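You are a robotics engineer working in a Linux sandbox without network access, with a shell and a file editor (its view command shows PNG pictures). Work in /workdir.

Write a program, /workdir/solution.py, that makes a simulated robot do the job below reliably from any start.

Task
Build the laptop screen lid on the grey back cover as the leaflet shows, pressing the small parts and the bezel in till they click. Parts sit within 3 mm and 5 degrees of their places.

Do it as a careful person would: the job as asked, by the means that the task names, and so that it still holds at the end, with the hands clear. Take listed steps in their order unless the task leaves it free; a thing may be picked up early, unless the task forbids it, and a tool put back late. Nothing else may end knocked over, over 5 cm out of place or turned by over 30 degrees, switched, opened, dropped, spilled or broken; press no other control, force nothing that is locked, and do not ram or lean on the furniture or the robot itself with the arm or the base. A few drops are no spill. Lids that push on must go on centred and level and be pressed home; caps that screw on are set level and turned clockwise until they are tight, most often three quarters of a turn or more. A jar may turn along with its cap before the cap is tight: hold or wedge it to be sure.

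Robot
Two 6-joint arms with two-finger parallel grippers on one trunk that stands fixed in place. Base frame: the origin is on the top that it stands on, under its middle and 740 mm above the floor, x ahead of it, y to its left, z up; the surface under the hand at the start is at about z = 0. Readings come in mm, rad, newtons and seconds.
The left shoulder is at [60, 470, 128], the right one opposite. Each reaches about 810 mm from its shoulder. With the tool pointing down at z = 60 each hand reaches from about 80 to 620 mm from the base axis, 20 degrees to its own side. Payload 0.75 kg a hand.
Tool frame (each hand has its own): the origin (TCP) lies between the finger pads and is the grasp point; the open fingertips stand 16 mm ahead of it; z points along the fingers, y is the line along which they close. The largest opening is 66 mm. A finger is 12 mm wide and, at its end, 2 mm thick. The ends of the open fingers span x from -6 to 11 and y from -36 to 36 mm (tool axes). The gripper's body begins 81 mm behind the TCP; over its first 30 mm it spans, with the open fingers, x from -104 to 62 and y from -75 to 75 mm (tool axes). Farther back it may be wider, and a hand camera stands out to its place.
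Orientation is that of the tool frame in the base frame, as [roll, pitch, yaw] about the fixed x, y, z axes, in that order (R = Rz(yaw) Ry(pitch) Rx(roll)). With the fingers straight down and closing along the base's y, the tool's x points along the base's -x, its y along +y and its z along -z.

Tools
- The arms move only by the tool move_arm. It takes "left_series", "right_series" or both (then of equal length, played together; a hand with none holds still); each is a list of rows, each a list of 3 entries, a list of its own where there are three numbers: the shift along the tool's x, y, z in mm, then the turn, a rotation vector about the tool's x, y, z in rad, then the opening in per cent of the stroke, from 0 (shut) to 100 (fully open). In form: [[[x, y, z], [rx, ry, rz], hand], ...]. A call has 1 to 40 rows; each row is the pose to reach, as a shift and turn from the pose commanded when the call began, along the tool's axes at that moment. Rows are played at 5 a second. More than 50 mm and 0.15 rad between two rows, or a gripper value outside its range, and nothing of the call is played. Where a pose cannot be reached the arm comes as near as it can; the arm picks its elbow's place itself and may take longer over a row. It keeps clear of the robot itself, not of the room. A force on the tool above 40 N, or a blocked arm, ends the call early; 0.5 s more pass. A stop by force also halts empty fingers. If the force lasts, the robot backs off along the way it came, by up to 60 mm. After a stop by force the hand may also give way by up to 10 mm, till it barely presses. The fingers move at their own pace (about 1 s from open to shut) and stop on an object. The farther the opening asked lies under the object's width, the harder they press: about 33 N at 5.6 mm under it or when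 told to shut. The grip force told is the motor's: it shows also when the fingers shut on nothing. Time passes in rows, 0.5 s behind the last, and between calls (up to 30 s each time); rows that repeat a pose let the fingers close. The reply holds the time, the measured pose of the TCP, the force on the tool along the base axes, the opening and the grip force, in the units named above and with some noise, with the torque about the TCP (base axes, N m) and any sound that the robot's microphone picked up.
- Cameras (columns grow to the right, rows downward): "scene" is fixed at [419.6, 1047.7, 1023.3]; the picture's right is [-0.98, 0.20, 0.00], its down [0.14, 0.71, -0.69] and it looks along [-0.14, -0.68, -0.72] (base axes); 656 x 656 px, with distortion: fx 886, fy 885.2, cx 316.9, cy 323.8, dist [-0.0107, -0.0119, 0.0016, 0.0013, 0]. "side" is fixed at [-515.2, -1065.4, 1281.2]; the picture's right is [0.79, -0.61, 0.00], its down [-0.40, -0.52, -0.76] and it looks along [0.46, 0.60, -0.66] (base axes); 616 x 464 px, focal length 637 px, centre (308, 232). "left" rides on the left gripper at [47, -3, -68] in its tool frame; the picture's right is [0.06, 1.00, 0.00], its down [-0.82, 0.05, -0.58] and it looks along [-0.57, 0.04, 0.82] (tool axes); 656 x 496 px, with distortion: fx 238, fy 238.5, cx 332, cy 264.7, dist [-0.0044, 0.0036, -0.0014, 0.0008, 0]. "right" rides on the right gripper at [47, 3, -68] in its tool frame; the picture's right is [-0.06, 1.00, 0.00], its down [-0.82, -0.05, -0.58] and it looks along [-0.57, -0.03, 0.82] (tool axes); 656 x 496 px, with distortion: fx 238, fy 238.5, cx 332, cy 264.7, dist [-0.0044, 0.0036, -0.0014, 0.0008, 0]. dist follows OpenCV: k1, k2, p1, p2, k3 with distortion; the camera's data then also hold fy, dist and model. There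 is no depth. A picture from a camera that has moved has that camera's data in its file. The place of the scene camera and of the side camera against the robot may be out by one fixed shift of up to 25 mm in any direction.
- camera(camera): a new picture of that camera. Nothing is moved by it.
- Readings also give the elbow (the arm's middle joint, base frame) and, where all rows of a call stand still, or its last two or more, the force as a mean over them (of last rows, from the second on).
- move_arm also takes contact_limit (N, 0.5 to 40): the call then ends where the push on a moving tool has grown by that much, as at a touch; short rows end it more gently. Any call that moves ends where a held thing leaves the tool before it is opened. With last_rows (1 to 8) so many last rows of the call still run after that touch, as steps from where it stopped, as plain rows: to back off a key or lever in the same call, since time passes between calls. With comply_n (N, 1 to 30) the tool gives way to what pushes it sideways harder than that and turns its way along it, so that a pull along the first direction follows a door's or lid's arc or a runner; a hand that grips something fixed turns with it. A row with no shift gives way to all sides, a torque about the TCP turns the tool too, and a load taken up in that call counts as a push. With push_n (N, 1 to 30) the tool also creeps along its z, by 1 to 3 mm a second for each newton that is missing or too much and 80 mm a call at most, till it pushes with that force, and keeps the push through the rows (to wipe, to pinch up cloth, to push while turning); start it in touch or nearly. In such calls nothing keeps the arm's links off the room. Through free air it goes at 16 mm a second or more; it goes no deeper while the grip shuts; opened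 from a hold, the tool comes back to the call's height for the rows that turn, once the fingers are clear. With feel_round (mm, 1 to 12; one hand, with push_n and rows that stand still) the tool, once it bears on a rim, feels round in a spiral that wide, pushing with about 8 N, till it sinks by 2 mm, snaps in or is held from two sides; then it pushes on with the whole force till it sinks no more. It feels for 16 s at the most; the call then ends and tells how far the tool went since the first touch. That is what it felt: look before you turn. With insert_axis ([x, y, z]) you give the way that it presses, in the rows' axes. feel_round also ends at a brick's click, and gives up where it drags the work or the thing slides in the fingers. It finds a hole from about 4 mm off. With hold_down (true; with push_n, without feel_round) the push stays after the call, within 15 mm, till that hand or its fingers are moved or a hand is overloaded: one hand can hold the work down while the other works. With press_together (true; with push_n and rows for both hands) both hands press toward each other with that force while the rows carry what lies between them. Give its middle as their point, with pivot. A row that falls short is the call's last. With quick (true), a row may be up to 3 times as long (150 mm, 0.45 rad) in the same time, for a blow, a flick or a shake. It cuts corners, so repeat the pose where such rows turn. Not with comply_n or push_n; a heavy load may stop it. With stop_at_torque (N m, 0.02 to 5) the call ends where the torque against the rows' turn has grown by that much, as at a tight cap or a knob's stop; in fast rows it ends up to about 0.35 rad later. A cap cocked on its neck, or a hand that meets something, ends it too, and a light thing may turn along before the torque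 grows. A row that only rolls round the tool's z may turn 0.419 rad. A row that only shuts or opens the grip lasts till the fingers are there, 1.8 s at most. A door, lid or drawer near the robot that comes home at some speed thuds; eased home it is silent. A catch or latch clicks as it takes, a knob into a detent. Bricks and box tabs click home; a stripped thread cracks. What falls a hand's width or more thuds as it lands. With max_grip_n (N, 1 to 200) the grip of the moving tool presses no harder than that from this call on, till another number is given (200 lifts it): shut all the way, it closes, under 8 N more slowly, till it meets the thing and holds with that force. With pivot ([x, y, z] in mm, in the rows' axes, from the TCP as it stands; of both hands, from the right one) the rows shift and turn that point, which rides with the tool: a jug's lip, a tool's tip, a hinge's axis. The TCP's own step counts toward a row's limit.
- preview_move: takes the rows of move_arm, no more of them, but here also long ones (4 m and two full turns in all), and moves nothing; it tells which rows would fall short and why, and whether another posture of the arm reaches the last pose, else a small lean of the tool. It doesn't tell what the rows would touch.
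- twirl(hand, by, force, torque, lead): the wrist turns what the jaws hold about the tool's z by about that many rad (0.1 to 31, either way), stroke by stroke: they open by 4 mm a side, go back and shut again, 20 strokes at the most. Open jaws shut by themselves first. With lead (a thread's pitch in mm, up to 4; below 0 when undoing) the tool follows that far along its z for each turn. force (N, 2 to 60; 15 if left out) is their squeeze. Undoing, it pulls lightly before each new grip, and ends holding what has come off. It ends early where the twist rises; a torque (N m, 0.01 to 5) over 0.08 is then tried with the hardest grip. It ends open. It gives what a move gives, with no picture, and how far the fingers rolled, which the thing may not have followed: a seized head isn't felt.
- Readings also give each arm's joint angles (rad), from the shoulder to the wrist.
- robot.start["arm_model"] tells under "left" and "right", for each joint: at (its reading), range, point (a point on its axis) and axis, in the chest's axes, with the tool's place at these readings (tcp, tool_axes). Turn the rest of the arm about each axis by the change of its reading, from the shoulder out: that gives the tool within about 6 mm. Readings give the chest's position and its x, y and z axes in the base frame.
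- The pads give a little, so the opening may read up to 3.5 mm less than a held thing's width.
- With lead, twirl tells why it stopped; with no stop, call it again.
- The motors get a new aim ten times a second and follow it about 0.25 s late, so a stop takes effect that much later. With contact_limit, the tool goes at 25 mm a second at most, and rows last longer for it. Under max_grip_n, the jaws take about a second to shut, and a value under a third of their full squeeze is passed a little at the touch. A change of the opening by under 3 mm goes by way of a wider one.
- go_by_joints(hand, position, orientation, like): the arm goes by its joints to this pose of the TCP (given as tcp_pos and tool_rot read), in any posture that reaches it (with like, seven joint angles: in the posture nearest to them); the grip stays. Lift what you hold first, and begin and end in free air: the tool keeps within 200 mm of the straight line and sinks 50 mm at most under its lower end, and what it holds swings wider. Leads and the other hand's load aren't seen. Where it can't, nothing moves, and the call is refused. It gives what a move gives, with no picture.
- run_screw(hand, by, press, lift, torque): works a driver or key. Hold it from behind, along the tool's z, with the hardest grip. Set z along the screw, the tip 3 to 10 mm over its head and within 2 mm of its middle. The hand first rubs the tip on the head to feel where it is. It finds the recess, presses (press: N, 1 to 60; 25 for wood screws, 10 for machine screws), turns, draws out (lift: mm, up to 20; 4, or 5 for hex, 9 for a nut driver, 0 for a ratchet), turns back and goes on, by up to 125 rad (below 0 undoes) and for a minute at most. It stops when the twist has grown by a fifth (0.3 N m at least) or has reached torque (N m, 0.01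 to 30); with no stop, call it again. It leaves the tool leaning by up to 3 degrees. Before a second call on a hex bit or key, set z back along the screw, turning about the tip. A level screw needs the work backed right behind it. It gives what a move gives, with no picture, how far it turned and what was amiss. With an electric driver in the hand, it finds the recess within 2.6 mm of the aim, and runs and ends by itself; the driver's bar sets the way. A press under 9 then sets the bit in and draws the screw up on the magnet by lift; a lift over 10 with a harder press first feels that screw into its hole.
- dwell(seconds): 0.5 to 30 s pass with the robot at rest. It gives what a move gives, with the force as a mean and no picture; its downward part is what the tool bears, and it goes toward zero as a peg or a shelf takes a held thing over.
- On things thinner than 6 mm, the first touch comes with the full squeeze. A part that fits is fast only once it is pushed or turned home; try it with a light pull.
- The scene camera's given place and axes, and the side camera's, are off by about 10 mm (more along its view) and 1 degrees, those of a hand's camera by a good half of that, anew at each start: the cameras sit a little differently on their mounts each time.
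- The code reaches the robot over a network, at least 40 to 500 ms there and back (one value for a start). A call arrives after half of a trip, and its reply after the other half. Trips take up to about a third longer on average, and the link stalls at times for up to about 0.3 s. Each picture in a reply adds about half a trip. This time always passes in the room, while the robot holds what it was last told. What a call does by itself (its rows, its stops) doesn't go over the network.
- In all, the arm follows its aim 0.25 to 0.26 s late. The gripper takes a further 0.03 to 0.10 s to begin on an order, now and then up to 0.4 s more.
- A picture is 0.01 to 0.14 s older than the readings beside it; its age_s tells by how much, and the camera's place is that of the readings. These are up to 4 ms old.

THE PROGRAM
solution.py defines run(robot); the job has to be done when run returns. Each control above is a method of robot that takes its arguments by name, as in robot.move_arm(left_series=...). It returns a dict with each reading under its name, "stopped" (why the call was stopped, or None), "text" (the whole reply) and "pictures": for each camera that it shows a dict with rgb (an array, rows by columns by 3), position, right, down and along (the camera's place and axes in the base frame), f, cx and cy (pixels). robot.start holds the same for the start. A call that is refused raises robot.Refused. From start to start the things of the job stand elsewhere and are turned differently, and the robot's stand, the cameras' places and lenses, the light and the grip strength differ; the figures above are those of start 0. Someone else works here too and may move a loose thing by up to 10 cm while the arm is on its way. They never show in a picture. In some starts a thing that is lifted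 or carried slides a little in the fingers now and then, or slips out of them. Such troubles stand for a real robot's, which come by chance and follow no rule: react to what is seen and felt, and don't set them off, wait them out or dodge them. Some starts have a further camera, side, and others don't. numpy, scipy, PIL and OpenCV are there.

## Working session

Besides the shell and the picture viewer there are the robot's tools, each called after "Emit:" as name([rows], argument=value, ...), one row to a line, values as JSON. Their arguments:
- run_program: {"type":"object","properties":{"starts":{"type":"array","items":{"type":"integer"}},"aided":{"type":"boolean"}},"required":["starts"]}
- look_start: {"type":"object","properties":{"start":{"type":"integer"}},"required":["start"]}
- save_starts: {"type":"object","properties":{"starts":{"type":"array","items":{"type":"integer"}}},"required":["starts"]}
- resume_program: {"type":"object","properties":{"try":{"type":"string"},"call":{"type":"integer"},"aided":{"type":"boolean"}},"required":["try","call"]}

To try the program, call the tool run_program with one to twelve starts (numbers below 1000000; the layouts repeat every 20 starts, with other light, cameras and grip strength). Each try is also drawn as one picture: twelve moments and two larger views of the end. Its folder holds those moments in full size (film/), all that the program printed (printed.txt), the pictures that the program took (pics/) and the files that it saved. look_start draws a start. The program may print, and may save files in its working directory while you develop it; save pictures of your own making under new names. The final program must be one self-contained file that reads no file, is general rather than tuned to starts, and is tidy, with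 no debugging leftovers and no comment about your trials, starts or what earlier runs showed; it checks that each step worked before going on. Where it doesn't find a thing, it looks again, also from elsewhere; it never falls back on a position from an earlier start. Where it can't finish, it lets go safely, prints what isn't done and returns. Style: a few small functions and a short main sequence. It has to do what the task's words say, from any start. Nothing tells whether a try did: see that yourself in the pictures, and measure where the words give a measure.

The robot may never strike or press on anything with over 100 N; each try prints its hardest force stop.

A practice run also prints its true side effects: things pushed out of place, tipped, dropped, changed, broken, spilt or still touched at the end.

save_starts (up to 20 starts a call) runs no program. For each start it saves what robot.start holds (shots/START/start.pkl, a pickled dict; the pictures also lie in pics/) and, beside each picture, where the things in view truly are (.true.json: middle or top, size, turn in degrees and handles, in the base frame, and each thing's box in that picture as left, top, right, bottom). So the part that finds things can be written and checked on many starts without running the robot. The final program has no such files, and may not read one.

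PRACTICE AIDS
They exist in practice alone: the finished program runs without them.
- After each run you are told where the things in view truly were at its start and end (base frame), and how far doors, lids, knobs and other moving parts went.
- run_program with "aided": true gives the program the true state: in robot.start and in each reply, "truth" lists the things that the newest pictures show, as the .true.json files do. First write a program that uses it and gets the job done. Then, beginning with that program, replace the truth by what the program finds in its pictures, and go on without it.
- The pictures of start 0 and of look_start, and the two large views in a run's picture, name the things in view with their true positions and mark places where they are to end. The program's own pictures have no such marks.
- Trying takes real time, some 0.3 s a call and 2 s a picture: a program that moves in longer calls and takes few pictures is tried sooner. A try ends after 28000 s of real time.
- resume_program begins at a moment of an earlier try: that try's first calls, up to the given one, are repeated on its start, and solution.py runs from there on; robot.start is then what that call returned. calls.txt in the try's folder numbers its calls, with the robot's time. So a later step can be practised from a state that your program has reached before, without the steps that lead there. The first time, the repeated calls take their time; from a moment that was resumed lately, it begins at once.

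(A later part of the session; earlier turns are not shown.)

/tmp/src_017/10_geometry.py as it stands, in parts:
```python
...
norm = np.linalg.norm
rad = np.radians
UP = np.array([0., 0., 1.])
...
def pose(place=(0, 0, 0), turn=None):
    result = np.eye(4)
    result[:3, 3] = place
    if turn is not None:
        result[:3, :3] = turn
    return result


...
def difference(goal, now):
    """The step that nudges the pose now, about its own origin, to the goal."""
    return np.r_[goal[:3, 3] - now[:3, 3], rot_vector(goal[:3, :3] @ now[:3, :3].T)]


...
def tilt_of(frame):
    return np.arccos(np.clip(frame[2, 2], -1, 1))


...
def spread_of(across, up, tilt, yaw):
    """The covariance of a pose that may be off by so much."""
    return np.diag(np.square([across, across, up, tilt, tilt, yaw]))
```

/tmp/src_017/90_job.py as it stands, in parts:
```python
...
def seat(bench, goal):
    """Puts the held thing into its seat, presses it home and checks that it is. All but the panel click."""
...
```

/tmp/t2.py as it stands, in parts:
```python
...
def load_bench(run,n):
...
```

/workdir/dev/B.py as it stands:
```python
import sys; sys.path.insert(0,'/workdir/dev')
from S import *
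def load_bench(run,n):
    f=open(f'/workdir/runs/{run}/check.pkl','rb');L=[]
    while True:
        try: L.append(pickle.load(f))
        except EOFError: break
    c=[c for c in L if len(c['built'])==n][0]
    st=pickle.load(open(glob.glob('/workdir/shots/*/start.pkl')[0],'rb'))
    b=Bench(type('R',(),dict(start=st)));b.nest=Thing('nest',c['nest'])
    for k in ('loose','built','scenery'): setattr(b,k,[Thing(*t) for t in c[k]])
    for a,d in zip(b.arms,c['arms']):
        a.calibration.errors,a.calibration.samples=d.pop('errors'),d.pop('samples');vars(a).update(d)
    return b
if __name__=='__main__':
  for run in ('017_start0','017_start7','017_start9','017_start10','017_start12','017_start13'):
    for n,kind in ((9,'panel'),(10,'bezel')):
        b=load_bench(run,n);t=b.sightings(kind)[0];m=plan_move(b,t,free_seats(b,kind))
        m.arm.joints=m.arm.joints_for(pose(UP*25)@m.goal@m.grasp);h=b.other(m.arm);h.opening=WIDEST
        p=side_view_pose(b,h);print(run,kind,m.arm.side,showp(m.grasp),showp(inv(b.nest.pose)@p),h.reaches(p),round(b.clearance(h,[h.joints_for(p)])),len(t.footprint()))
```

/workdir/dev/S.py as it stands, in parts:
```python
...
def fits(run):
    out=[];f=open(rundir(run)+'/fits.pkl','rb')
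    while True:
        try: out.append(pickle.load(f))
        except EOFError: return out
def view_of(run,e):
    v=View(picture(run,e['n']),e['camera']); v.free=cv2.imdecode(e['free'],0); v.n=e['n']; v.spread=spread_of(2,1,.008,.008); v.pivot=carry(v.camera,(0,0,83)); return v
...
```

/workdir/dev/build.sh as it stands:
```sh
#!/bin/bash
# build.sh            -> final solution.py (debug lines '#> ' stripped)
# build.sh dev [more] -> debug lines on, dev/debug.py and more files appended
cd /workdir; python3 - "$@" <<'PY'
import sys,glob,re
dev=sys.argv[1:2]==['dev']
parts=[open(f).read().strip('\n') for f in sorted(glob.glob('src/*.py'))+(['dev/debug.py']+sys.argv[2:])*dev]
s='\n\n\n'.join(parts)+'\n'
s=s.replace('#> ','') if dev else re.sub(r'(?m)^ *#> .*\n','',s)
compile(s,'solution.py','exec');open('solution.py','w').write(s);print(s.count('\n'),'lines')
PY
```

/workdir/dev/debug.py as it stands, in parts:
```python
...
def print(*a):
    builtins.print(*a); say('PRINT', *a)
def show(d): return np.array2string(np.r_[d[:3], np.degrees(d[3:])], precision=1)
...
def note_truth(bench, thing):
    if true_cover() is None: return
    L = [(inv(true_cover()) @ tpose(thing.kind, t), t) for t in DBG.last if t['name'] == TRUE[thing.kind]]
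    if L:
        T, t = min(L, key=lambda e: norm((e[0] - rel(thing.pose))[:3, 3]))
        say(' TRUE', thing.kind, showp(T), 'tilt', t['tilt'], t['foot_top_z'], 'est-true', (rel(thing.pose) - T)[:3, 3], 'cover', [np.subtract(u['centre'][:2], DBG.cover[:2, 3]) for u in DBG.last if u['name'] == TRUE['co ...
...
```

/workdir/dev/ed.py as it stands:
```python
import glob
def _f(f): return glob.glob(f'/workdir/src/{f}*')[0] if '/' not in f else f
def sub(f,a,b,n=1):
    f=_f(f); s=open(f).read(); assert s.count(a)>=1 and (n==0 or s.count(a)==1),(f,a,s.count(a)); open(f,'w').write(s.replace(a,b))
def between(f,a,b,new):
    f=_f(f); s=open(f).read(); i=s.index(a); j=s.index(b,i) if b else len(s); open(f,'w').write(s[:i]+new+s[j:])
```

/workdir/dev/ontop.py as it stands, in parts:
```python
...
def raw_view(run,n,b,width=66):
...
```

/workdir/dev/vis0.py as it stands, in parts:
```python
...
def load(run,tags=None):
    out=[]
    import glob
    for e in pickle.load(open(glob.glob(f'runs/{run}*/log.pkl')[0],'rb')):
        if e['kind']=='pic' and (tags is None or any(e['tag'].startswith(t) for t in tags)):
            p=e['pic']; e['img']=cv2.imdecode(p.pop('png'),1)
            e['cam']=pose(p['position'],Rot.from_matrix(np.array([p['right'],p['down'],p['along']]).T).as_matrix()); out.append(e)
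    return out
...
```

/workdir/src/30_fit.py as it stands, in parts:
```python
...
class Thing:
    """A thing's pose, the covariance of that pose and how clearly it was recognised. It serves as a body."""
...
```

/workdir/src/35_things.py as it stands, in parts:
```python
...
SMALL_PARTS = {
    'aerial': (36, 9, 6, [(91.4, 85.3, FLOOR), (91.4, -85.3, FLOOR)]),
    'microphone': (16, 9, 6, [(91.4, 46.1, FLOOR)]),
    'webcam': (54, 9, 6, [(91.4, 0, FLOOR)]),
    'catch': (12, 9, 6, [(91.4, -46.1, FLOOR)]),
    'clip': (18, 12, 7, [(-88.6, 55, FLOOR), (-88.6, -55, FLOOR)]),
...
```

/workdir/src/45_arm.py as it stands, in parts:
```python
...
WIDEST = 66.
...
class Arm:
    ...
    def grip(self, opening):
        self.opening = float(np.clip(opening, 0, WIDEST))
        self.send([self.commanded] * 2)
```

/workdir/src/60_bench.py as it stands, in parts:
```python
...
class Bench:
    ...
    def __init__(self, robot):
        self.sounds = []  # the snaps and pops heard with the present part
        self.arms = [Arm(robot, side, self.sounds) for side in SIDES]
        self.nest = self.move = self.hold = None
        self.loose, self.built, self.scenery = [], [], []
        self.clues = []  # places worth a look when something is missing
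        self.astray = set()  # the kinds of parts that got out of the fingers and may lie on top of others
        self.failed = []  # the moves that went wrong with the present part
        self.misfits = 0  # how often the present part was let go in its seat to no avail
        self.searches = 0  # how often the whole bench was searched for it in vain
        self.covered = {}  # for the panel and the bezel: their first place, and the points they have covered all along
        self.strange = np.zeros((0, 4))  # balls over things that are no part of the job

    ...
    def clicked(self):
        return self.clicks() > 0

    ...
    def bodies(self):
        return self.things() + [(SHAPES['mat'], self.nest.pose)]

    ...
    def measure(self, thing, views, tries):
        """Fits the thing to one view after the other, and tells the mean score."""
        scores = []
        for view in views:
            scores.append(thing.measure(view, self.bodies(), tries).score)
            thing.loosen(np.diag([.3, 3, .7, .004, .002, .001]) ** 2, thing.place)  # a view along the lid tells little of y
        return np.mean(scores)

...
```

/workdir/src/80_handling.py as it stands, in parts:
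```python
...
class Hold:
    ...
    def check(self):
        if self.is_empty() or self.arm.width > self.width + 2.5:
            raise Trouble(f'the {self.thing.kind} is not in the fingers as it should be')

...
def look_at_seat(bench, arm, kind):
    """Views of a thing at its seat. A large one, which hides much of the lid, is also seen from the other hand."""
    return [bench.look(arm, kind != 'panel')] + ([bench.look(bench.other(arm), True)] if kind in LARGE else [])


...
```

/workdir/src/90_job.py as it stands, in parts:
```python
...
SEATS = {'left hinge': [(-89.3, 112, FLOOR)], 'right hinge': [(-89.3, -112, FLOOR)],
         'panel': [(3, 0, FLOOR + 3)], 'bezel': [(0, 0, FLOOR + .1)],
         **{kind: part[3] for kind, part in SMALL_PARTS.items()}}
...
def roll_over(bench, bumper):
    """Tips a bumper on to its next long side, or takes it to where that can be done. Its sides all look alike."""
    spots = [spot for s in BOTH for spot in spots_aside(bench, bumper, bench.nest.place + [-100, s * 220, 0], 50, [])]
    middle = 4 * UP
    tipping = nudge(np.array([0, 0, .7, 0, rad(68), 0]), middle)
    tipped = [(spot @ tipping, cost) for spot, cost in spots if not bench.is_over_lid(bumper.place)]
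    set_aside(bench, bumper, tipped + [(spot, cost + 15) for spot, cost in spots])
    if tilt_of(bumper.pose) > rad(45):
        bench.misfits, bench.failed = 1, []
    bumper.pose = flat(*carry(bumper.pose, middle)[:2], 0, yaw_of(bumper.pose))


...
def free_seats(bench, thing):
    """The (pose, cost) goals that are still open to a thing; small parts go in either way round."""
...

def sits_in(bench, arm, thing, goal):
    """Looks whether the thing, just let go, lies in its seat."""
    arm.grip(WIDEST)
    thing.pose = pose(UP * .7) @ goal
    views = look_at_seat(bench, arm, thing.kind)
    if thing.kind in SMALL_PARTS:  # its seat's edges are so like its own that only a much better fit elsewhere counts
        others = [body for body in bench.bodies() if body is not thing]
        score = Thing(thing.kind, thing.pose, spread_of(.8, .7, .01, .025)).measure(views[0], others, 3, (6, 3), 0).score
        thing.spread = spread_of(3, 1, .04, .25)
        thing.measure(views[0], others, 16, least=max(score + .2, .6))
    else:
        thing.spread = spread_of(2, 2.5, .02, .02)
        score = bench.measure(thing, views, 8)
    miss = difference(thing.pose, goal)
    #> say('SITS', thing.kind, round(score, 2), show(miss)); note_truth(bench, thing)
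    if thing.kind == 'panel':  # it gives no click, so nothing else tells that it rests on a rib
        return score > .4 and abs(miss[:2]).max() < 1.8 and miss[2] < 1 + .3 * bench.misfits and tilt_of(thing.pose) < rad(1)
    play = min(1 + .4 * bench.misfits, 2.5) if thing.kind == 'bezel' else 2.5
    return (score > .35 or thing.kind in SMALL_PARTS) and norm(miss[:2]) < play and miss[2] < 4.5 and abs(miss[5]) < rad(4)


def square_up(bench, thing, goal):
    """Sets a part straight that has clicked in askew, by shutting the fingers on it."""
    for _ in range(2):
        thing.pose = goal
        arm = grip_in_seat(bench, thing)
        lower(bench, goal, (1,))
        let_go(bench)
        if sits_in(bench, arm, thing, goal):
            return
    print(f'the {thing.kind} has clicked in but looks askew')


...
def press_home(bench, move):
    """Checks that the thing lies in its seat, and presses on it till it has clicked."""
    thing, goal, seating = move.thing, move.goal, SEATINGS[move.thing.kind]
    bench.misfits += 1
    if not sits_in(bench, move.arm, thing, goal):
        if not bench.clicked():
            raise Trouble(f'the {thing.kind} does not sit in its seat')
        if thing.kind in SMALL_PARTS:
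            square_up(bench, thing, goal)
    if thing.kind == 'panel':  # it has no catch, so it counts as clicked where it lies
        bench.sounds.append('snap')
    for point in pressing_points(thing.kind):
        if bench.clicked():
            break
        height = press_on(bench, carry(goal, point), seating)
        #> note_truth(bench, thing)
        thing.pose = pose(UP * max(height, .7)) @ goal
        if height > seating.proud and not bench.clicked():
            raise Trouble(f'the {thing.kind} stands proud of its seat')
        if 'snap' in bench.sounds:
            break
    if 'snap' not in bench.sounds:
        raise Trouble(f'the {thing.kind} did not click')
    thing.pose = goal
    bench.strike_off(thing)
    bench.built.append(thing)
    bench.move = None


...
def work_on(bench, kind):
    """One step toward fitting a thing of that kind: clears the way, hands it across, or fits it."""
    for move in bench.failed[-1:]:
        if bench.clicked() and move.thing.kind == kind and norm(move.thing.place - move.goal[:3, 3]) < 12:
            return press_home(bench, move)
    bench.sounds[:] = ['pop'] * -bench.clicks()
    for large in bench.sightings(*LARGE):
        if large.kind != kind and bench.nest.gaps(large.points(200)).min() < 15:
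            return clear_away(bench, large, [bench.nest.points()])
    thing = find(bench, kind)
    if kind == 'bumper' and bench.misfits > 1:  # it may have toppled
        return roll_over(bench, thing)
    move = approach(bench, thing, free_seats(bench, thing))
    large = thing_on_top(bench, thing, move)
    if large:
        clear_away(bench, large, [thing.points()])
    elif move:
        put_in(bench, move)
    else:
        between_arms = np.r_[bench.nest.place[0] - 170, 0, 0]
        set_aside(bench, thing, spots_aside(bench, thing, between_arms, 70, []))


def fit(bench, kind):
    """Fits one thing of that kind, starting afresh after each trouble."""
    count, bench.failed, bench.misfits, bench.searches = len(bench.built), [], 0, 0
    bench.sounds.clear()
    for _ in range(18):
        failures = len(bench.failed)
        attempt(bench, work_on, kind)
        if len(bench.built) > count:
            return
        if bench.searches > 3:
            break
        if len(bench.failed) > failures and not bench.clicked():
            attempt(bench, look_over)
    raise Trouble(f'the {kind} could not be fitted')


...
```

```bash
cd /workdir && python3 - <<'PY'
import sys; sys.path.insert(0,'dev')
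from ed import *
between('90',"def sits_in(","def square_up(",'''def small_part_sits(bench, view, thing, goal):
    """Its seat's edges are so like its own that a fit far from the seat counts only if it is much the better one."""
    others = [body for body in bench.bodies() if body is not thing]
    near = Thing(thing.kind, thing.pose, spread_of(.8, .7, .01, .025))
    least = max(near.measure(view, others, 3, (6, 3), .6).score + .2, .63)
    thing.spread, play = spread_of(3, 1, .04, .25), 2.5
    if thing.measure(view, others, 16, least=least).score < least and not bench.clicked():
        play = .7 + SMALL_PARTS[thing.kind][0] / 30 + .4 * bench.misfits  # pressed on a rib, it would topple
        if norm((near.place - thing.place)[:2]) > play:
            thing.pose = near.pose
    miss = difference(thing.pose, goal)
    #> say('SITS', thing.kind, round(least - .2, 2), show(miss)); note_truth(bench, thing)
    return norm(miss[:2]) < play and miss[2] < 4.5 and abs(miss[5]) < rad(4)


def sits_in(bench, arm, thing, goal):
    """Looks whether the thing, just let go, lies in its seat."""
    arm.grip(WIDEST)
    thing.pose, thing.spread = pose(UP * .7) @ goal, spread_of(2, 2.5, .02, .02)
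    views = look_at_seat(bench, arm, thing.kind)
    if thing.kind in SMALL_PARTS:
        return small_part_sits(bench, views[0], thing, goal)
    score = bench.measure(thing, views, 8)
    miss = difference(thing.pose, goal)
    #> say('SITS', thing.kind, round(score, 2), show(miss)); note_truth(bench, thing)
    if thing.kind == 'panel':  # it gives no click, so nothing else tells that it rests on a rib
        return score > .4 and abs(miss[:2]).max() < 1.8 and miss[2] < 1 + .3 * bench.misfits and tilt_of(thing.pose) < rad(1)
    play = min(1 + .4 * bench.misfits, 2.5) if thing.kind == 'bezel' else 2.5
    return score > .35 and norm(miss[:2]) < play and miss[2] < 4.5 and abs(miss[5]) < rad(4)


''')
sub('60',"        self.searches = 0","        self.pressings = 0  # how often it was then pressed in vain\n        self.searches = 0")
sub('90',"""        bench.sounds.append('snap')
    for point in""","""        bench.sounds.append('snap')
    bench.pressings += 1
    for point in""")
sub('90',"kind == 'bumper' and bench.misfits > 1:","kind == 'bumper' and bench.misfits + bench.pressings > 3:")
sub('90',"bench.misfits, bench.failed = 1, []","bench.misfits, bench.pressings, bench.failed = 1, 1, []")
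sub('90',"""    count, bench.failed, bench.misfits, bench.searches = len(bench.built), [], 0, 0
""","""    count, bench.failed = len(bench.built), []
    bench.misfits = bench.pressings = bench.searches = 0
""")
PY
cd dev; cat > sits3.py <<'PY'
from ontop import *
R=[r for r in pickle.load(open('sits.pkl','rb')) if not r['clicked']];D=collections.defaultdict(list)
for run,G in itertools.groupby(R,key=lambda r:r['run']):
    F=fits(run);f=open(f'/workdir/runs/{run}/check.pkl','rb');C=[]
    while True:
        try: c=pickle.load(f);C.append((c['call'],len(c['built'])))
        except EOFError: break
    for r in G:
        e=[e for e in F if e['n']==r['n'] and e['label']==r['kind']][-1]
        b=load_bench(run,max(n for c,n in C if c<r['n']));b.loose=[];b.misfits=1
        T=e['bodies'][0][1];goal=min((g for g,_ in free_seats(b,Thing(r['kind'],T))),key=lambda g:norm(difference(g,T)))
        t=Thing(r['kind'],pose(UP*.7)@goal);ok=small_part_sits(b,view_of(run,e),t,goal);D[r['kind']].append(ok)
        if not ok or r['trouble']: print('ok ' if ok else 'OFF',run[1:3],run[9:],r['n'],r['kind'],show(difference(t.pose,goal)),'true',r['off'],r['tilt'],r['pokes'],'T'*r['trouble'],flush=True)
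print({k:(len(v),len(v)-int(sum(v))) for k,v in D.items()})
b=load_bench('036_start201',6);b.misfits=1;goal=b.nest.pose@pose(SEATS['catch'][0]);print(small_part_sits(b,raw_view('035_start201',328,b),Thing('catch',pose(UP*.7)@goal),goal))
PY
time timeout 560 python3 sits3.py; cd ..
```

```text
ok  19 63 455 cap [0.  0.  0.7 0.  0.  0. ] true [ 1.2 -2. ] 6 12 T
ok  19 63 509 cap [0.  0.  0.7 0.  0.  0. ] true [-0.8  0. ] 0 12 T
ok  19 68 472 bumper [0.  0.  0.7 0.  0.  0. ] true [ 1. -2.] 1 8 T
ok  19 68 522 bumper [0.  0.  0.7 0.  0.  0. ] true [ 0. -4.] 18 8 T
ok  22 82 224 webcam [0.  0.  0.7 0.  0.  0. ] true [ 0.6 -0.6] 0 0 T
ok  24 117 353 microphone [0.  0.  0.7 0.  0.  0. ] true [ 0.6 -2.1] 3 8 T
OFF 24 117 392 microphone [ 0.3 -2.3  1.8  0.   0.   0.1] true [ 0.6 -3.1] 9 8 T
OFF 24 93 476 cap [ 1.6  4.5  0.9 -0.2  0.8 -2.2] true [0.9 4.9] 24 0 T
ok  25 114 250 webcam [0.  0.  0.7 0.  0.  0. ] true [-0.4 -1. ] 0 4 T
ok  28 129 480 cap [0.  0.  0.7 0.  0.  0. ] true [0.7 0. ] 0 29 T
ok  34 127 238 webcam [0.  0.  0.7 0.  0.  0. ] true [0.6 0. ] 0 0 T
OFF 34 157 544 bumper [-0.4  1.6 -0.  -0.  -0.  -0.1] true [-1.  1.] 17 6 
ok  36 216 528 bumper [0.  0.  0.7 0.  0.  0. ] true [0. 0.] 90 8 T
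ok  36 216 569 bumper [0.  0.  0.7 0.  0.  0. ] true [1. 1.] 90 8 T
{'aerial': (134, 0), 'microphone': (79, 1), 'webcam': (65, 0), 'catch': (62, 0), 'cap': (11, 1), 'bumper': (134, 1), 'clip': (38, 0)}
False
real	5m42.992s
user	5m12.120s
sys	0m1.772s
```

```bash
cd /workdir && ./dev/build.sh && cp solution.py dev/final_037.py
```

```text
2010 lines
```

Emit:
run_program(starts=[312,313,314,315,316,317,318,319,320,321,322,323], aided=false)

```text
start 312: the program ran to its end; ended at 1128 s after 584 calls; force stops 0; side effects: none; picture: runs/037_start312/film.png
truly, at the start (base frame, mm): new display panel middle [321.0, 421.0, 24.0], turned 140.0 degrees; left lid hinge middle [141.0, 69.0, 5.0], turned -152.0 degrees; hinge cap middle [393.0, 225.0, 4.0], turned -178.0 degrees; copper aerial middle [295.0, 210.0, 3.0], turned 111.0 degrees; white wire clip middle [389.0, 327.0, 3.0], turned -139.0 degrees; right lid hinge middle [518.0, -100.0, 5.0], turned 0.0 degrees; hinge cap middle [404.0, -288.0, 4.0], turned 80.0 degrees; copper aerial middle [147.0, -87.0, 3.0], turned -112.0 degrees; white wire clip middle [193.0, -69.0, 3.0], turned -25.0 degrees; green webcam board middle [533.0, 273.0, 3.0], turned -100.0 degrees; pink microphone middle [355.0, -296.0, 3.0], turned -18.0 degrees; gold lid catch middle [315.0, -231.0, 3.0], turned 161.0 degrees; new black bezel middle [378.0, -365.0, 17.0], turned 0.0 degrees; red bumper middle [245.0, 178.0, 4.0], turned -149.0 degrees; red bumper middle [346.0, -219.0, 4.0], turned 40.0 degrees; grey back cover middle [363.0, 0.0, 11.0], turned -90.0 degrees
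truly, at the end (base frame, mm): new display panel middle [367.0, 0.0, 23.0], turned -90.0 degrees; left lid hinge middle [309.0, 116.0, 14.0], turned -90.0 degrees; hinge cap middle [253.0, 112.0, 16.0], turned 90.0 degrees; copper aerial middle [455.0, 85.0, 12.0], turned 90.0 degrees; right lid hinge middle [309.0, -115.0, 14.0], turned -90.0 degrees; hinge cap middle [253.0, -112.0, 16.0], turned -90.0 degrees; copper aerial middle [455.0, -85.0, 12.0], turned 90.0 degrees; green webcam board middle [455.0, 0.0, 12.0], turned -90.0 degrees; new black bezel middle [364.0, 0.0, 14.0], turned -90.0 degrees; red bumper middle [454.0, 126.0, 18.0], turned 90.0 degrees; red bumper middle [454.0, -126.0, 18.0], turned -90.0 degrees; thumb nut middle [388.0, 732.0, 63.0], turned -90.0 degrees; red brace middle [388.0, 800.0, 52.0], turned -90.0 degrees; drive caddy middle [388.0, 800.0, 43.0], turned -90.0 degrees; blue air duct middle [410.0, 800.0, 27.0], turned -90.0 degrees; open computer case middle [388.0, 800.0, 32.0], turned -90.0 degrees
the clip is not where it was seen

start 313: the program ran to its end; ended at 1133 s after 550 calls; force stops 0; side effects: none; picture: runs/037_start313/film.png
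truly, at the start (base frame, mm): new display panel middle [326.0, -20.0, 25.0], turned 43.0 degrees; left lid hinge middle [468.0, 50.0, 5.0], turned -180.0 degrees; hinge cap middle [490.0, 319.0, 4.0], turned 136.0 degrees; copper aerial middle [323.0, 175.0, 3.0], turned 149.0 degrees; white wire clip middle [366.0, 244.0, 3.0], turned -83.0 degrees; right lid hinge middle [468.0, -150.0, 5.0], turned 0.0 degrees; hinge cap middle [278.0, -263.0, 4.0], turned -62.0 degrees; copper aerial middle [522.0, -313.0, 3.0], turned 117.0 degrees; white wire clip middle [418.0, -237.0, 3.0], turned -156.0 degrees; green webcam board middle [423.0, 182.0, 3.0], turned -176.0 degrees; pink microphone middle [137.0, -145.0, 3.0], turned -177.0 degrees; gold lid catch middle [338.0, -440.0, 3.0], turned -89.0 degrees; new black bezel middle [327.0, -423.0, 17.0], turned 0.0 degrees; red bumper middle [83.0, 22.0, 4.0], turned 94.0 degrees; red bumper middle [435.0, -279.0, 4.0], turned 168.0 degrees; grey back cover middle [313.0, -50.0, 11.0], turned -90.0 degrees
truly, at the end (base frame, mm): new display panel middle [317.0, -50.0, 23.0], turned -90.0 degrees; left lid hinge middle [259.0, 65.0, 14.0], turned -90.0 degrees; hinge cap middle [203.0, 62.0, 16.0], turned 90.0 degrees; copper aerial middle [405.0, -136.0, 12.0], turned -90.0 degrees; white wire clip middle [225.0, 4.0, 12.0], turned 90.0 degrees; right lid hinge middle [259.0, -166.0, 14.0], turned -90.0 degrees; hinge cap middle [203.0, -163.0, 16.0], turned -90.0 degrees; copper aerial middle [405.0, 34.0, 12.0], turned 90.0 degrees; white wire clip middle [225.0, -106.0, 12.0], turned -90.0 degrees; green webcam board middle [405.0, -51.0, 12.0], turned 90.0 degrees; pink microphone middle [405.0, -5.0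, 12.0], turned -91.0 degrees; gold lid catch middle [405.0, -97.0, 12.0], turned -90.0 degrees; new black bezel middle [314.0, -51.0, 14.0], turned -90.0 degrees; red bumper middle [403.0, 75.0, 18.0], turned -90.0 degrees; red bumper middle [404.0, -177.0, 18.0], turned 90.0 degrees; thumb nut middle [338.0, 818.0, 63.0], turned -90.0 degrees
the aerial is not where it was seen

start 314: the program ran to its end; ended at 957 s after 533 calls; force stops 0; side effects: none; picture: runs/037_start314/film.png
truly, at the start (base frame, mm): new display panel middle [364.0, -11.0, 27.0], turned 46.0 degrees; left lid hinge middle [518.0, 1.0, 5.0], turned -180.0 degrees; hinge cap middle [183.0, 148.0, 4.0], turned -40.0 degrees; copper aerial middle [417.0, 309.0, 3.0], turned 74.0 degrees; white wire clip middle [210.0, 44.0, 3.0], turned -75.0 degrees; right lid hinge middle [518.0, -200.0, 5.0], turned 0.0 degrees; hinge cap middle [184.0, -109.0, 4.0], turned -81.0 degrees; copper aerial middle [181.0, -221.0, 3.0], turned -104.0 degrees; white wire clip middle [449.0, -312.0, 3.0], turned -107.0 degrees; green webcam board middle [141.0, 48.0, 3.0], turned 59.0 degrees; pink microphone middle [213.0, -269.0, 3.0], turned 35.0 degrees; gold lid catch middle [380.0, -317.0, 3.0], turned -86.0 degrees; new black bezel middle [378.0, -465.0, 17.0], turned 0.0 degrees; red bumper middle [364.0, 237.0, 4.0], turned 117.0 degrees; red bumper middle [553.0, -371.0, 4.0], turned -143.0 degrees; grey back cover middle [363.0, -100.0, 11.0], turned -90.0 degrees
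truly, at the end (base frame, mm): new display panel middle [367.0, -100.0, 23.0], turned -90.0 degrees; left lid hinge middle [309.0, 16.0, 14.0], turned -90.0 degrees; hinge cap middle [253.0, -212.0, 16.0], turned -90.0 degrees; copper aerial middle [455.0, -15.0, 12.0], turned -90.0 degrees; white wire clip middle [274.0, -155.0, 12.0], turned -90.0 degrees; right lid hinge middle [309.0, -215.0, 14.0], turned -90.0 degrees; hinge cap middle [253.0, 12.0, 16.0], turned -90.0 degrees; white wire clip middle [275.0, -45.0, 12.0], turned -90.0 degrees; green webcam board middle [455.0, -100.0, 12.0], turned -90.0 degrees; gold lid catch middle [454.0, -146.0, 12.0], turned -90.0 degrees; new black bezel middle [363.0, -100.0, 14.0], turned -90.0 degrees; red bumper middle [453.0, 26.0, 18.0], turned 90.0 degrees; red bumper middle [454.0, -226.0, 18.0], turned 90.0 degrees; thumb nut middle [388.0, 632.0, 63.0], turned -90.0 degrees; red brace middle [388.0, 700.0, 52.0], turned -90.0 degrees; drive caddy middle [388.0, 700.0, 43.0], turned -90.0 degrees

start 315: the program ran to its end; ended at 3117 s after 1615 calls; force stops 0; side effects: none; picture: runs/037_start315/film.png
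truly, at the start (base frame, mm): new display panel middle [247.0, 241.0, 23.0], turned -125.0 degrees; left lid hinge middle [518.0, 0.0, 5.0], turned -180.0 degrees; hinge cap middle [278.0, 122.0, 4.0], turned -90.0 degrees; copper aerial middle [417.0, 152.0, 3.0], turned 85.0 degrees; white wire clip middle [483.0, 99.0, 3.0], turned 42.0 degrees; right lid hinge middle [581.0, -386.0, 5.0], turned 86.0 degrees; hinge cap middle [133.0, -115.0, 4.0], turned 161.0 degrees; copper aerial middle [489.0, -466.0, 3.0], turned 63.0 degrees; white wire clip middle [385.0, -291.0, 3.0], turned 12.0 degrees; green webcam board middle [122.0, 167.0, 3.0], turned -104.0 degrees; pink microphone middle [373.0, -542.0, 3.0], turned -68.0 degrees; gold lid catch middle [109.0, -214.0, 3.0], turned 101.0 degrees; new black bezel middle [378.0, -478.0, 14.0], turned -1.0 degrees; red bumper middle [343.0, -420.0, 4.0], turned -59.0 degrees; grey back cover middle [363.0, -100.0, 11.0], turned -90.0 degrees; screen lid leaflet middle [649.0, -100.0, 133.0], turned -90.0 degrees
truly, at the end (base frame, mm): new display panel middle [366.0, -101.0, 23.0], turned -90.0 degrees; left lid hinge middle [308.0, 15.0, 14.0], turned -90.0 degrees; hinge cap middle [252.0, 11.0, 16.0], turned -90.0 degrees; copper aerial middle [454.0, -15.0, 12.0], turned -90.0 degrees; right lid hinge middle [309.0, -216.0, 14.0], turned -90.0 degrees; hinge cap middle [241.0, -211.0, 17.0], turned 91.0 degrees; copper aerial middle [455.0, -185.0, 12.0], turned -89.0 degrees; green webcam board middle [454.0, -100.0, 12.0], turned -89.0 degrees; pink microphone middle [454.0, -54.0, 12.0], turned 90.0 degrees; gold lid catch middle [455.0, -146.0, 12.0], turned 90.0 degrees; new black bezel middle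 [363.0, -100.0, 14.0], turned -90.0 degrees; red bumper middle [254.0, 186.0, 4.0], turned -130.0 degrees; red bumper middle [343.0, -420.0, 4.0], turned -59.0 degrees; thumb nut middle [388.0, 632.0, 63.0], turned -90.0 degrees; red brace middle [388.0, 700.0, 52.0], turned -90.0 degrees; drive caddy middle [388.0, 700.0, 43.0], turned -90.0 degrees
the right arm was stopped: stopped in row 16 (right hand): the held thing left the tool; the commanded pose is now the measured one
the cap is not in the fingers as it should be
the fingers met something over the cap
the fingers met something over the cap
the cap did not click
the cap did not click
the fingers met something over the cap
the cap is not where it was seen
the cap is not where it was seen
the fingers met something over the cap
the fingers met something over the cap
the cap is not where it was seen
the fingers met something over the cap
the fingers met something over the cap
the cap is not in the fingers as it should be
the fingers met something over the cap
the fingers met something over the cap
the cap cannot be set aside
the cap cannot be set aside
the cap could not be fitted
not fitted: cap, bumper, bumper

start 316: the program ran to its end; ended at 1021 s after 515 calls; force stops 0; side effects: none; picture: runs/037_start316/film.png
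truly, at the start (base frame, mm): new display panel middle [178.0, 244.0, 22.0], turned -129.0 degrees; left lid hinge middle [333.0, 388.0, 5.0], turned 35.0 degrees; hinge cap middle [66.0, 145.0, 4.0], turned 160.0 degrees; copper aerial middle [466.0, 171.0, 3.0], turned 179.0 degrees; right lid hinge middle [468.0, -50.0, 5.0], turned 0.0 degrees; hinge cap middle [327.0, -247.0, 4.0], turned 137.0 degrees; copper aerial middle [50.0, -158.0, 3.0], turned -153.0 degrees; white wire clip middle [384.0, -159.0, 3.0], turned 84.0 degrees; green webcam board middle [453.0, 255.0, 3.0], turned -157.0 degrees; pink microphone middle [355.0, -197.0, 3.0], turned -79.0 degrees; gold lid catch middle [313.0, -158.0, 3.0], turned -71.0 degrees; new black bezel middle [328.0, -315.0, 17.0], turned 0.0 degrees; red bumper middle [52.0, 46.0, 4.0], turned -165.0 degrees; grey back cover middle [313.0, 50.0, 11.0], turned -90.0 degrees; screen lid leaflet middle [599.0, 50.0, 133.0], turned -90.0 degrees
truly, at the end (base frame, mm): new display panel middle [316.0, 50.0, 23.0], turned -90.0 degrees; left lid hinge middle [259.0, 165.0, 14.0], turned -90.0 degrees; hinge cap middle [203.0, 162.0, 16.0], turned 90.0 degrees; right lid hinge middle [259.0, -66.0, 14.0], turned -90.0 degrees; hinge cap middle [203.0, -62.0, 16.0], turned 90.0 degrees; copper aerial middle [405.0, -35.0, 12.0], turned -90.0 degrees; white wire clip middle [225.0, -5.0, 12.0], turned -90.0 degrees; new black bezel middle [314.0, 50.0, 14.0], turned -90.0 degrees; red bumper middle [403.0, 176.0, 18.0], turned 90.0 degrees; red bumper middle [404.0, -76.0, 18.0], turned -91.0 degrees; red brace middle [338.0, 850.0, 52.0], turned -90.0 degrees; drive caddy middle [338.0, 850.0, 43.0], turned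 -90.0 degrees; open computer case middle [338.0, 850.0, 32.0], turned -90.0 degrees

start 317: the program ran to its end; ended at 1245 s after 668 calls; force stops 0; side effects: none; picture: runs/037_start317/film.png
truly, at the start (base frame, mm): new display panel middle [321.0, 230.0, 26.0], turned -156.0 degrees; left lid hinge middle [468.0, 150.0, 5.0], turned -180.0 degrees; hinge cap middle [278.0, 471.0, 4.0], turned -49.0 degrees; copper aerial middle [118.0, -16.0, 3.0], turned 132.0 degrees; white wire clip middle [132.0, 37.0, 3.0], turned 114.0 degrees; right lid hinge middle [544.0, -263.0, 5.0], turned -102.0 degrees; hinge cap middle [312.0, -406.0, 4.0], turned -1.0 degrees; copper aerial middle [302.0, -158.0, 3.0], turned -10.0 degrees; white wire clip middle [459.0, -114.0, 3.0], turned -145.0 degrees; green webcam board middle [361.0, 320.0, 3.0], turned -82.0 degrees; pink microphone middle [81.0, -72.0, 3.0], turned 148.0 degrees; gold lid catch middle [166.0, 11.0, 3.0], turned -148.0 degrees; new black bezel middle [328.0, -315.0, 17.0], turned 0.0 degrees; red bumper middle [137.0, 107.0, 4.0], turned 35.0 degrees; red bumper middle [163.0, -33.0, 4.0], turned 3.0 degrees; grey back cover middle [313.0, 50.0, 11.0], turned -90.0 degrees
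truly, at the end (base frame, mm): new display panel middle [316.0, 49.0, 23.0], turned -90.0 degrees; left lid hinge middle [259.0, 165.0, 14.0], turned -90.0 degrees; hinge cap middle [203.0, 161.0, 16.0], turned -90.0 degrees; copper aerial middle [404.0, 135.0, 12.0], turned 91.0 degrees; white wire clip middle [224.0, 104.0, 12.0], turned 90.0 degrees; right lid hinge middle [259.0, -66.0, 14.0], turned -90.0 degrees; hinge cap middle [203.0, -63.0, 16.0], turned -90.0 degrees; copper aerial middle [405.0, -35.0, 12.0], turned 90.0 degrees; white wire clip middle [225.0, -6.0, 12.0], turned -90.0 degrees; green webcam board middle [405.0, 50.0, 12.0], turned -90.0 degrees; new black bezel middle [313.0, 50.0, 14.0], turned -90.0 degrees; red bumper middle [403.0, 176.0, 18.0], turned -92.0 degrees; red bumper middle [404.0, -76.0, 18.0], turned -89.0 degrees; thumb nut middle [338.0, 782.0, 63.0], turned -90.0 degrees; red brace middle [338.0, 850.0, 52.0], turned -90.0 degrees; drive caddy middle [338.0, 850.0, 43.0], turned -90.0 degrees
the webcam is not where it was seen
the bumper stands proud of its seat

start 318: the program ran to its end; ended at 1225 s after 532 calls; force stops 0; side effects: none; picture: runs/037_start318/film.png
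truly, at the start (base frame, mm): new display panel middle [355.0, 74.0, 26.0], turned 15.0 degrees; left lid hinge middle [518.0, 101.0, 5.0], turned -180.0 degrees; hinge cap middle [303.0, 224.0, 4.0], turned 166.0 degrees; copper aerial middle [104.0, -15.0, 3.0], turned -134.0 degrees; white wire clip middle [107.0, 34.0, 3.0], turned -28.0 degrees; right lid hinge middle [455.0, -225.0, 5.0], turned -85.0 degrees; hinge cap middle [249.0, -235.0, 4.0], turned -14.0 degrees; copper aerial middle [347.0, -191.0, 3.0], turned 122.0 degrees; white wire clip middle [391.0, -347.0, 3.0], turned 17.0 degrees; green webcam board middle [428.0, 234.0, 3.0], turned 169.0 degrees; pink microphone middle [226.0, -67.0, 3.0], turned -33.0 degrees; gold lid catch middle [500.0, -330.0, 3.0], turned 25.0 degrees; new black bezel middle [378.0, -365.0, 17.0], turned 0.0 degrees; red bumper middle [174.0, 173.0, 4.0], turned 42.0 degrees; red bumper middle [197.0, -131.0, 4.0], turned 90.0 degrees; grey back cover middle [363.0, 0.0, 11.0], turned -90.0 degrees
truly, at the end (base frame, mm): new display panel middle [367.0, 0.0, 23.0], turned -90.0 degrees; left lid hinge middle [309.0, 116.0, 14.0], turned -90.0 degrees; hinge cap middle [253.0, 112.0, 16.0], turned 90.0 degrees; copper aerial middle [455.0, 85.0, 12.0], turned -90.0 degrees; white wire clip middle [275.0, 55.0, 12.0], turned -90.0 degrees; right lid hinge middle [309.0, -115.0, 14.0], turned -90.0 degrees; hinge cap middle [253.0, -112.0, 16.0], turned -90.0 degrees; copper aerial middle [455.0, -85.0, 12.0], turned -90.0 degrees; white wire clip middle [275.0, -55.0, 12.0], turned 91.0 degrees; green webcam board middle [455.0, 0.0, 12.0], turned 90.0 degrees; pink microphone middle [455.0, 46.0, 12.0],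 turned -90.0 degrees; gold lid catch middle [455.0, -46.0, 12.0], turned -89.0 degrees; new black bezel middle [364.0, 0.0, 14.0], turned -90.0 degrees; red bumper middle [454.0, 126.0, 18.0], turned -90.0 degrees; red bumper middle [454.0, -126.0, 18.0], turned 90.0 degrees; thumb nut middle [388.0, 732.0, 63.0], turned -90.0 degrees

start 319: the program ran to its end; ended at 1256 s after 691 calls; force stops 0; side effects: none; picture: runs/037_start319/film.png
truly, at the start (base frame, mm): new display panel middle [242.0, 154.0, 23.0], turned -45.0 degrees; left lid hinge middle [518.0, 150.0, 5.0], turned -180.0 degrees; hinge cap middle [146.0, 89.0, 4.0], turned -69.0 degrees; copper aerial middle [209.0, 36.0, 3.0], turned -15.0 degrees; white wire clip middle [206.0, -108.0, 3.0], turned -171.0 degrees; right lid hinge middle [517.0, -58.0, 5.0], turned 1.0 degrees; hinge cap middle [343.0, -358.0, 4.0], turned -109.0 degrees; copper aerial middle [279.0, -176.0, 3.0], turned -169.0 degrees; white wire clip middle [402.0, -168.0, 3.0], turned -89.0 degrees; green webcam board middle [310.0, 298.0, 3.0], turned -129.0 degrees; pink microphone middle [233.0, -217.0, 3.0], turned 18.0 degrees; gold lid catch middle [328.0, -258.0, 3.0], turned -147.0 degrees; new black bezel middle [378.0, -315.0, 17.0], turned 0.0 degrees; red bumper middle [572.0, -211.0, 4.0], turned -46.0 degrees; grey back cover middle [363.0, 50.0, 11.0], turned -90.0 degrees; screen lid leaflet middle [649.0, 50.0, 133.0], turned -90.0 degrees
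truly, at the end (base frame, mm): new display panel middle [366.0, 49.0, 23.0], turned -90.0 degrees; left lid hinge middle [309.0, 166.0, 14.0], turned -90.0 degrees; hinge cap middle [253.0, 163.0, 16.0], turned -91.0 degrees; copper aerial middle [455.0, 134.0, 12.0], turned -90.0 degrees; white wire clip middle [274.0, 105.0, 12.0], turned 89.0 degrees; right lid hinge middle [308.0, -66.0, 14.0], turned -90.0 degrees; hinge cap middle [252.0, -61.0, 16.0], turned 90.0 degrees; copper aerial middle [454.0, -36.0, 12.0], turned -91.0 degrees; white wire clip middle [274.0, -5.0, 12.0], turned -91.0 degrees; pink microphone middle [454.0, 95.0, 12.0], turned 90.0 degrees; new black bezel middle [363.0, 50.0, 14.0], turned -91.0 degrees; red bumper middle [454.0, 175.0, 18.0], turned 90.0 degrees; red bumper middle [452.0, -77.0, 18.0], turned 89.0 degrees; thumb nut middle [388.0, 782.0, 63.0], turned -90.0 degrees; red brace middle [388.0, 850.0, 52.0], turned -90.0 degrees; drive caddy middle [388.0, 850.0, 43.0], turned -90.0 degrees
the panel could not be lined up
the bumper is not where it was seen

start 320: the program ran to its end; ended at 978 s after 510 calls; force stops 0; side effects: none; picture: runs/037_start320/film.png
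truly, at the start (base frame, mm): new display panel middle [352.0, 73.0, 25.0], turned 7.0 degrees; left lid hinge middle [387.0, 324.0, 5.0], turned -4.0 degrees; hinge cap middle [130.0, 186.0, 4.0], turned -77.0 degrees; copper aerial middle [143.0, 117.0, 3.0], turned 63.0 degrees; white wire clip middle [258.0, -132.0, 3.0], turned -44.0 degrees; right lid hinge middle [518.0, -50.0, 5.0], turned 0.0 degrees; hinge cap middle [353.0, -167.0, 4.0], turned -88.0 degrees; copper aerial middle [169.0, -87.0, 3.0], turned -110.0 degrees; white wire clip middle [227.0, 137.0, 3.0], turned 168.0 degrees; green webcam board middle [363.0, 474.0, 3.0], turned 136.0 degrees; pink microphone middle [162.0, -187.0, 3.0], turned -168.0 degrees; gold lid catch middle [212.0, -172.0, 3.0], turned 37.0 degrees; new black bezel middle [375.0, -306.0, 17.0], turned 1.0 degrees; red bumper middle [141.0, 331.0, 4.0], turned -64.0 degrees; red bumper middle [489.0, -171.0, 4.0], turned -65.0 degrees; grey back cover middle [363.0, 50.0, 11.0], turned -90.0 degrees
truly, at the end (base frame, mm): new display panel middle [367.0, 49.0, 23.0], turned -90.0 degrees; left lid hinge middle [309.0, 165.0, 14.0], turned -90.0 degrees; hinge cap middle [253.0, 161.0, 16.0], turned -90.0 degrees; copper aerial middle [455.0, -35.0, 12.0], turned 90.0 degrees; right lid hinge middle [309.0, -67.0, 14.0], turned -90.0 degrees; hinge cap middle [253.0, -62.0, 16.0], turned -90.0 degrees; copper aerial middle [455.0, 135.0, 12.0], turned 90.0 degrees; green webcam board middle [455.0, 50.0, 12.0], turned 90.0 degrees; pink microphone middle [455.0, 96.0, 12.0], turned -90.0 degrees; new black bezel middle [363.0, 49.0, 14.0], turned -90.0 degrees; red bumper middle [454.0, 175.0, 18.0], turned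 -90.0 degrees; red bumper middle [453.0, -77.0, 18.0], turned 90.0 degrees; thumb nut middle [388.0, 782.0, 63.0], turned -90.0 degrees; red brace middle [388.0, 850.0, 52.0], turned -90.0 degrees; drive caddy middle [388.0, 850.0, 43.0], turned -90.0 degrees

start 321: the program ran to its end; ended at 1177 s after 618 calls; force stops 0; side effects: none; picture: runs/037_start321/film.png
truly, at the start (base frame, mm): new display panel middle [312.0, 199.0, 26.0], turned 104.0 degrees; left lid hinge middle [518.0, 51.0, 5.0], turned -180.0 degrees; hinge cap middle [90.0, 27.0, 4.0], turned -48.0 degrees; copper aerial middle [182.0, -108.0, 3.0], turned -94.0 degrees; white wire clip middle [201.0, -33.0, 3.0], turned 65.0 degrees; right lid hinge middle [396.0, -496.0, 5.0], turned -178.0 degrees; hinge cap middle [109.0, -193.0, 4.0], turned 139.0 degrees; copper aerial middle [524.0, -282.0, 3.0], turned -80.0 degrees; white wire clip middle [142.0, 61.0, 3.0], turned -39.0 degrees; green webcam board middle [486.0, 215.0, 3.0], turned 42.0 degrees; pink microphone middle [150.0, -342.0, 3.0], turned 122.0 degrees; gold lid catch middle [195.0, -198.0, 3.0], turned -16.0 degrees; new black bezel middle [378.0, -415.0, 17.0], turned 0.0 degrees; red bumper middle [392.0, 425.0, 4.0], turned 2.0 degrees; red bumper middle [424.0, -386.0, 4.0], turned 148.0 degrees; grey back cover middle [363.0, -50.0, 11.0], turned -90.0 degrees
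truly, at the end (base frame, mm): new display panel middle [367.0, -51.0, 23.0], turned -90.0 degrees; left lid hinge middle [308.0, 65.0, 14.0], turned -90.0 degrees; hinge cap middle [252.0, 61.0, 16.0], turned -90.0 degrees; copper aerial middle [454.0, 35.0, 12.0], turned -90.0 degrees; white wire clip middle [275.0, -106.0, 12.0], turned 90.0 degrees; right lid hinge middle [309.0, -166.0, 14.0], turned -90.0 degrees; hinge cap middle [253.0, -163.0, 16.0], turned 90.0 degrees; white wire clip middle [274.0, 4.0, 12.0], turned 90.0 degrees; green webcam board middle [455.0, -50.0, 12.0], turned -90.0 degrees; pink microphone middle [454.0, -4.0, 12.0], turned -89.0 degrees; gold lid catch middle [455.0, -96.0, 12.0], turned 90.0 degrees; new black bezel middle [363.0, -50.0, 14.0], turned -90.0 degrees; red bumper middle [453.0, 76.0, 18.0], turned 90.0 degrees; red bumper middle [454.0, -176.0, 18.0], turned 90.0 degrees; drive caddy middle [388.0, 750.0, 43.0], turned -90.0 degrees; blue air duct middle [411.0, 750.0, 27.0], turned -90.0 degrees
the right arm was stopped: out of reach

start 322: the program ran to its end; ended at 854 s after 457 calls; force stops 0; side effects: none; picture: runs/037_start322/film.png
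truly, at the start (base frame, mm): new display panel middle [264.0, 301.0, 23.0], turned 108.0 degrees; left lid hinge middle [517.0, 89.0, 5.0], turned 180.0 degrees; hinge cap middle [197.0, -195.0, 4.0], turned 159.0 degrees; copper aerial middle [373.0, 145.0, 3.0], turned -170.0 degrees; white wire clip middle [146.0, 67.0, 3.0], turned -80.0 degrees; right lid hinge middle [518.0, -150.0, 5.0], turned 0.0 degrees; hinge cap middle [398.0, -287.0, 4.0], turned 15.0 degrees; copper aerial middle [327.0, -279.0, 3.0], turned 7.0 degrees; white wire clip middle [116.0, -206.0, 3.0], turned 63.0 degrees; green webcam board middle [83.0, -13.0, 3.0], turned 32.0 degrees; pink microphone middle [61.0, -120.0, 3.0], turned -20.0 degrees; gold lid catch middle [233.0, -242.0, 3.0], turned 40.0 degrees; new black bezel middle [376.0, -417.0, 17.0], turned 1.0 degrees; red bumper middle [222.0, -96.0, 4.0], turned 87.0 degrees; red bumper middle [392.0, -445.0, 4.0], turned -54.0 degrees; grey back cover middle [363.0, -50.0, 11.0], turned -90.0 degrees
truly, at the end (base frame, mm): new display panel middle [367.0, -49.0, 23.0], turned -90.0 degrees; left lid hinge middle [309.0, 66.0, 14.0], turned -90.0 degrees; hinge cap middle [253.0, -162.0, 16.0], turned 90.0 degrees; copper aerial middle [454.0, 35.0, 12.0], turned 91.0 degrees; white wire clip middle [274.0, 5.0, 12.0], turned -90.0 degrees; right lid hinge middle [309.0, -166.0, 14.0], turned -90.0 degrees; hinge cap middle [253.0, 62.0, 16.0], turned 90.0 degrees; copper aerial middle [455.0, -135.0, 12.0], turned -90.0 degrees; white wire clip middle [274.0, -105.0, 12.0], turned -89.0 degrees; green webcam board middle [455.0, -50.0, 12.0], turned -90.0 degrees; pink microphone middle [455.0, -4.0, 12.0],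 turned -90.0 degrees; gold lid catch middle [455.0, -96.0, 12.0], turned -90.0 degrees; new black bezel middle [363.0, -50.0, 14.0], turned -90.0 degrees; red bumper middle [453.0, -176.0, 18.0], turned 90.0 degrees; red bumper middle [454.0, 76.0, 18.0], turned -90.0 degrees; thumb nut middle [388.0, 682.0, 63.0], turned -90.0 degrees

start 323: the program ran to its end; ended at 1098 s after 541 calls; force stops 0; side effects: none; picture: runs/037_start323/film.png
truly, at the start (base frame, mm): new display panel middle [152.0, 114.0, 15.0], turned -85.0 degrees; left lid hinge middle [518.0, 1.0, 5.0], turned -180.0 degrees; hinge cap middle [456.0, 103.0, 4.0], turned 6.0 degrees; copper aerial middle [288.0, 143.0, 3.0], turned 151.0 degrees; white wire clip middle [332.0, 112.0, 3.0], turned 129.0 degrees; right lid hinge middle [518.0, -200.0, 5.0], turned 0.0 degrees; hinge cap middle [188.0, -98.0, 4.0], turned -7.0 degrees; copper aerial middle [385.0, -459.0, 3.0], turned -127.0 degrees; white wire clip middle [516.0, -307.0, 3.0], turned -41.0 degrees; pink microphone middle [284.0, -307.0, 3.0], turned 148.0 degrees; gold lid catch middle [188.0, -285.0, 3.0], turned 40.0 degrees; new black bezel middle [378.0, -465.0, 17.0], turned 0.0 degrees; red bumper middle [375.0, 115.0, 4.0], turned -65.0 degrees; red bumper middle [149.0, -168.0, 4.0], turned 156.0 degrees; grey back cover middle [363.0, -100.0, 11.0], turned -90.0 degrees; screen lid leaflet middle [649.0, -100.0, 133.0], turned -90.0 degrees
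truly, at the end (base frame, mm): new display panel middle [367.0, -100.0, 23.0], turned -90.0 degrees; left lid hinge middle [309.0, 16.0, 14.0], turned -90.0 degrees; hinge cap middle [253.0, -212.0, 16.0], turned -90.0 degrees; copper aerial middle [455.0, -15.0, 12.0], turned 90.0 degrees; white wire clip middle [274.0, -155.0, 12.0], turned -90.0 degrees; right lid hinge middle [309.0, -216.0, 14.0], turned -90.0 degrees; hinge cap middle [253.0, 12.0, 16.0], turned -90.0 degrees; copper aerial middle [455.0, -185.0, 12.0], turned 89.0 degrees; pink microphone middle [455.0, -54.0, 12.0], turned -90.0 degrees; gold lid catch middle [455.0, -146.0, 12.0], turned -90.0 degrees; new black bezel middle [363.0, -100.0, 14.0], turned -90.0 degrees; red bumper middle [453.0, 26.0, 18.0], turned 90.0 degrees; red bumper middle [454.0, -226.0, 18.0], turned 90.0 degrees; thumb nut middle [388.0, 632.0, 63.0], turned -90.0 degrees; red brace middle [388.0, 700.0, 52.0], turned -90.0 degrees; drive caddy middle [388.0, 700.0, 43.0], turned -90.0 degrees
```

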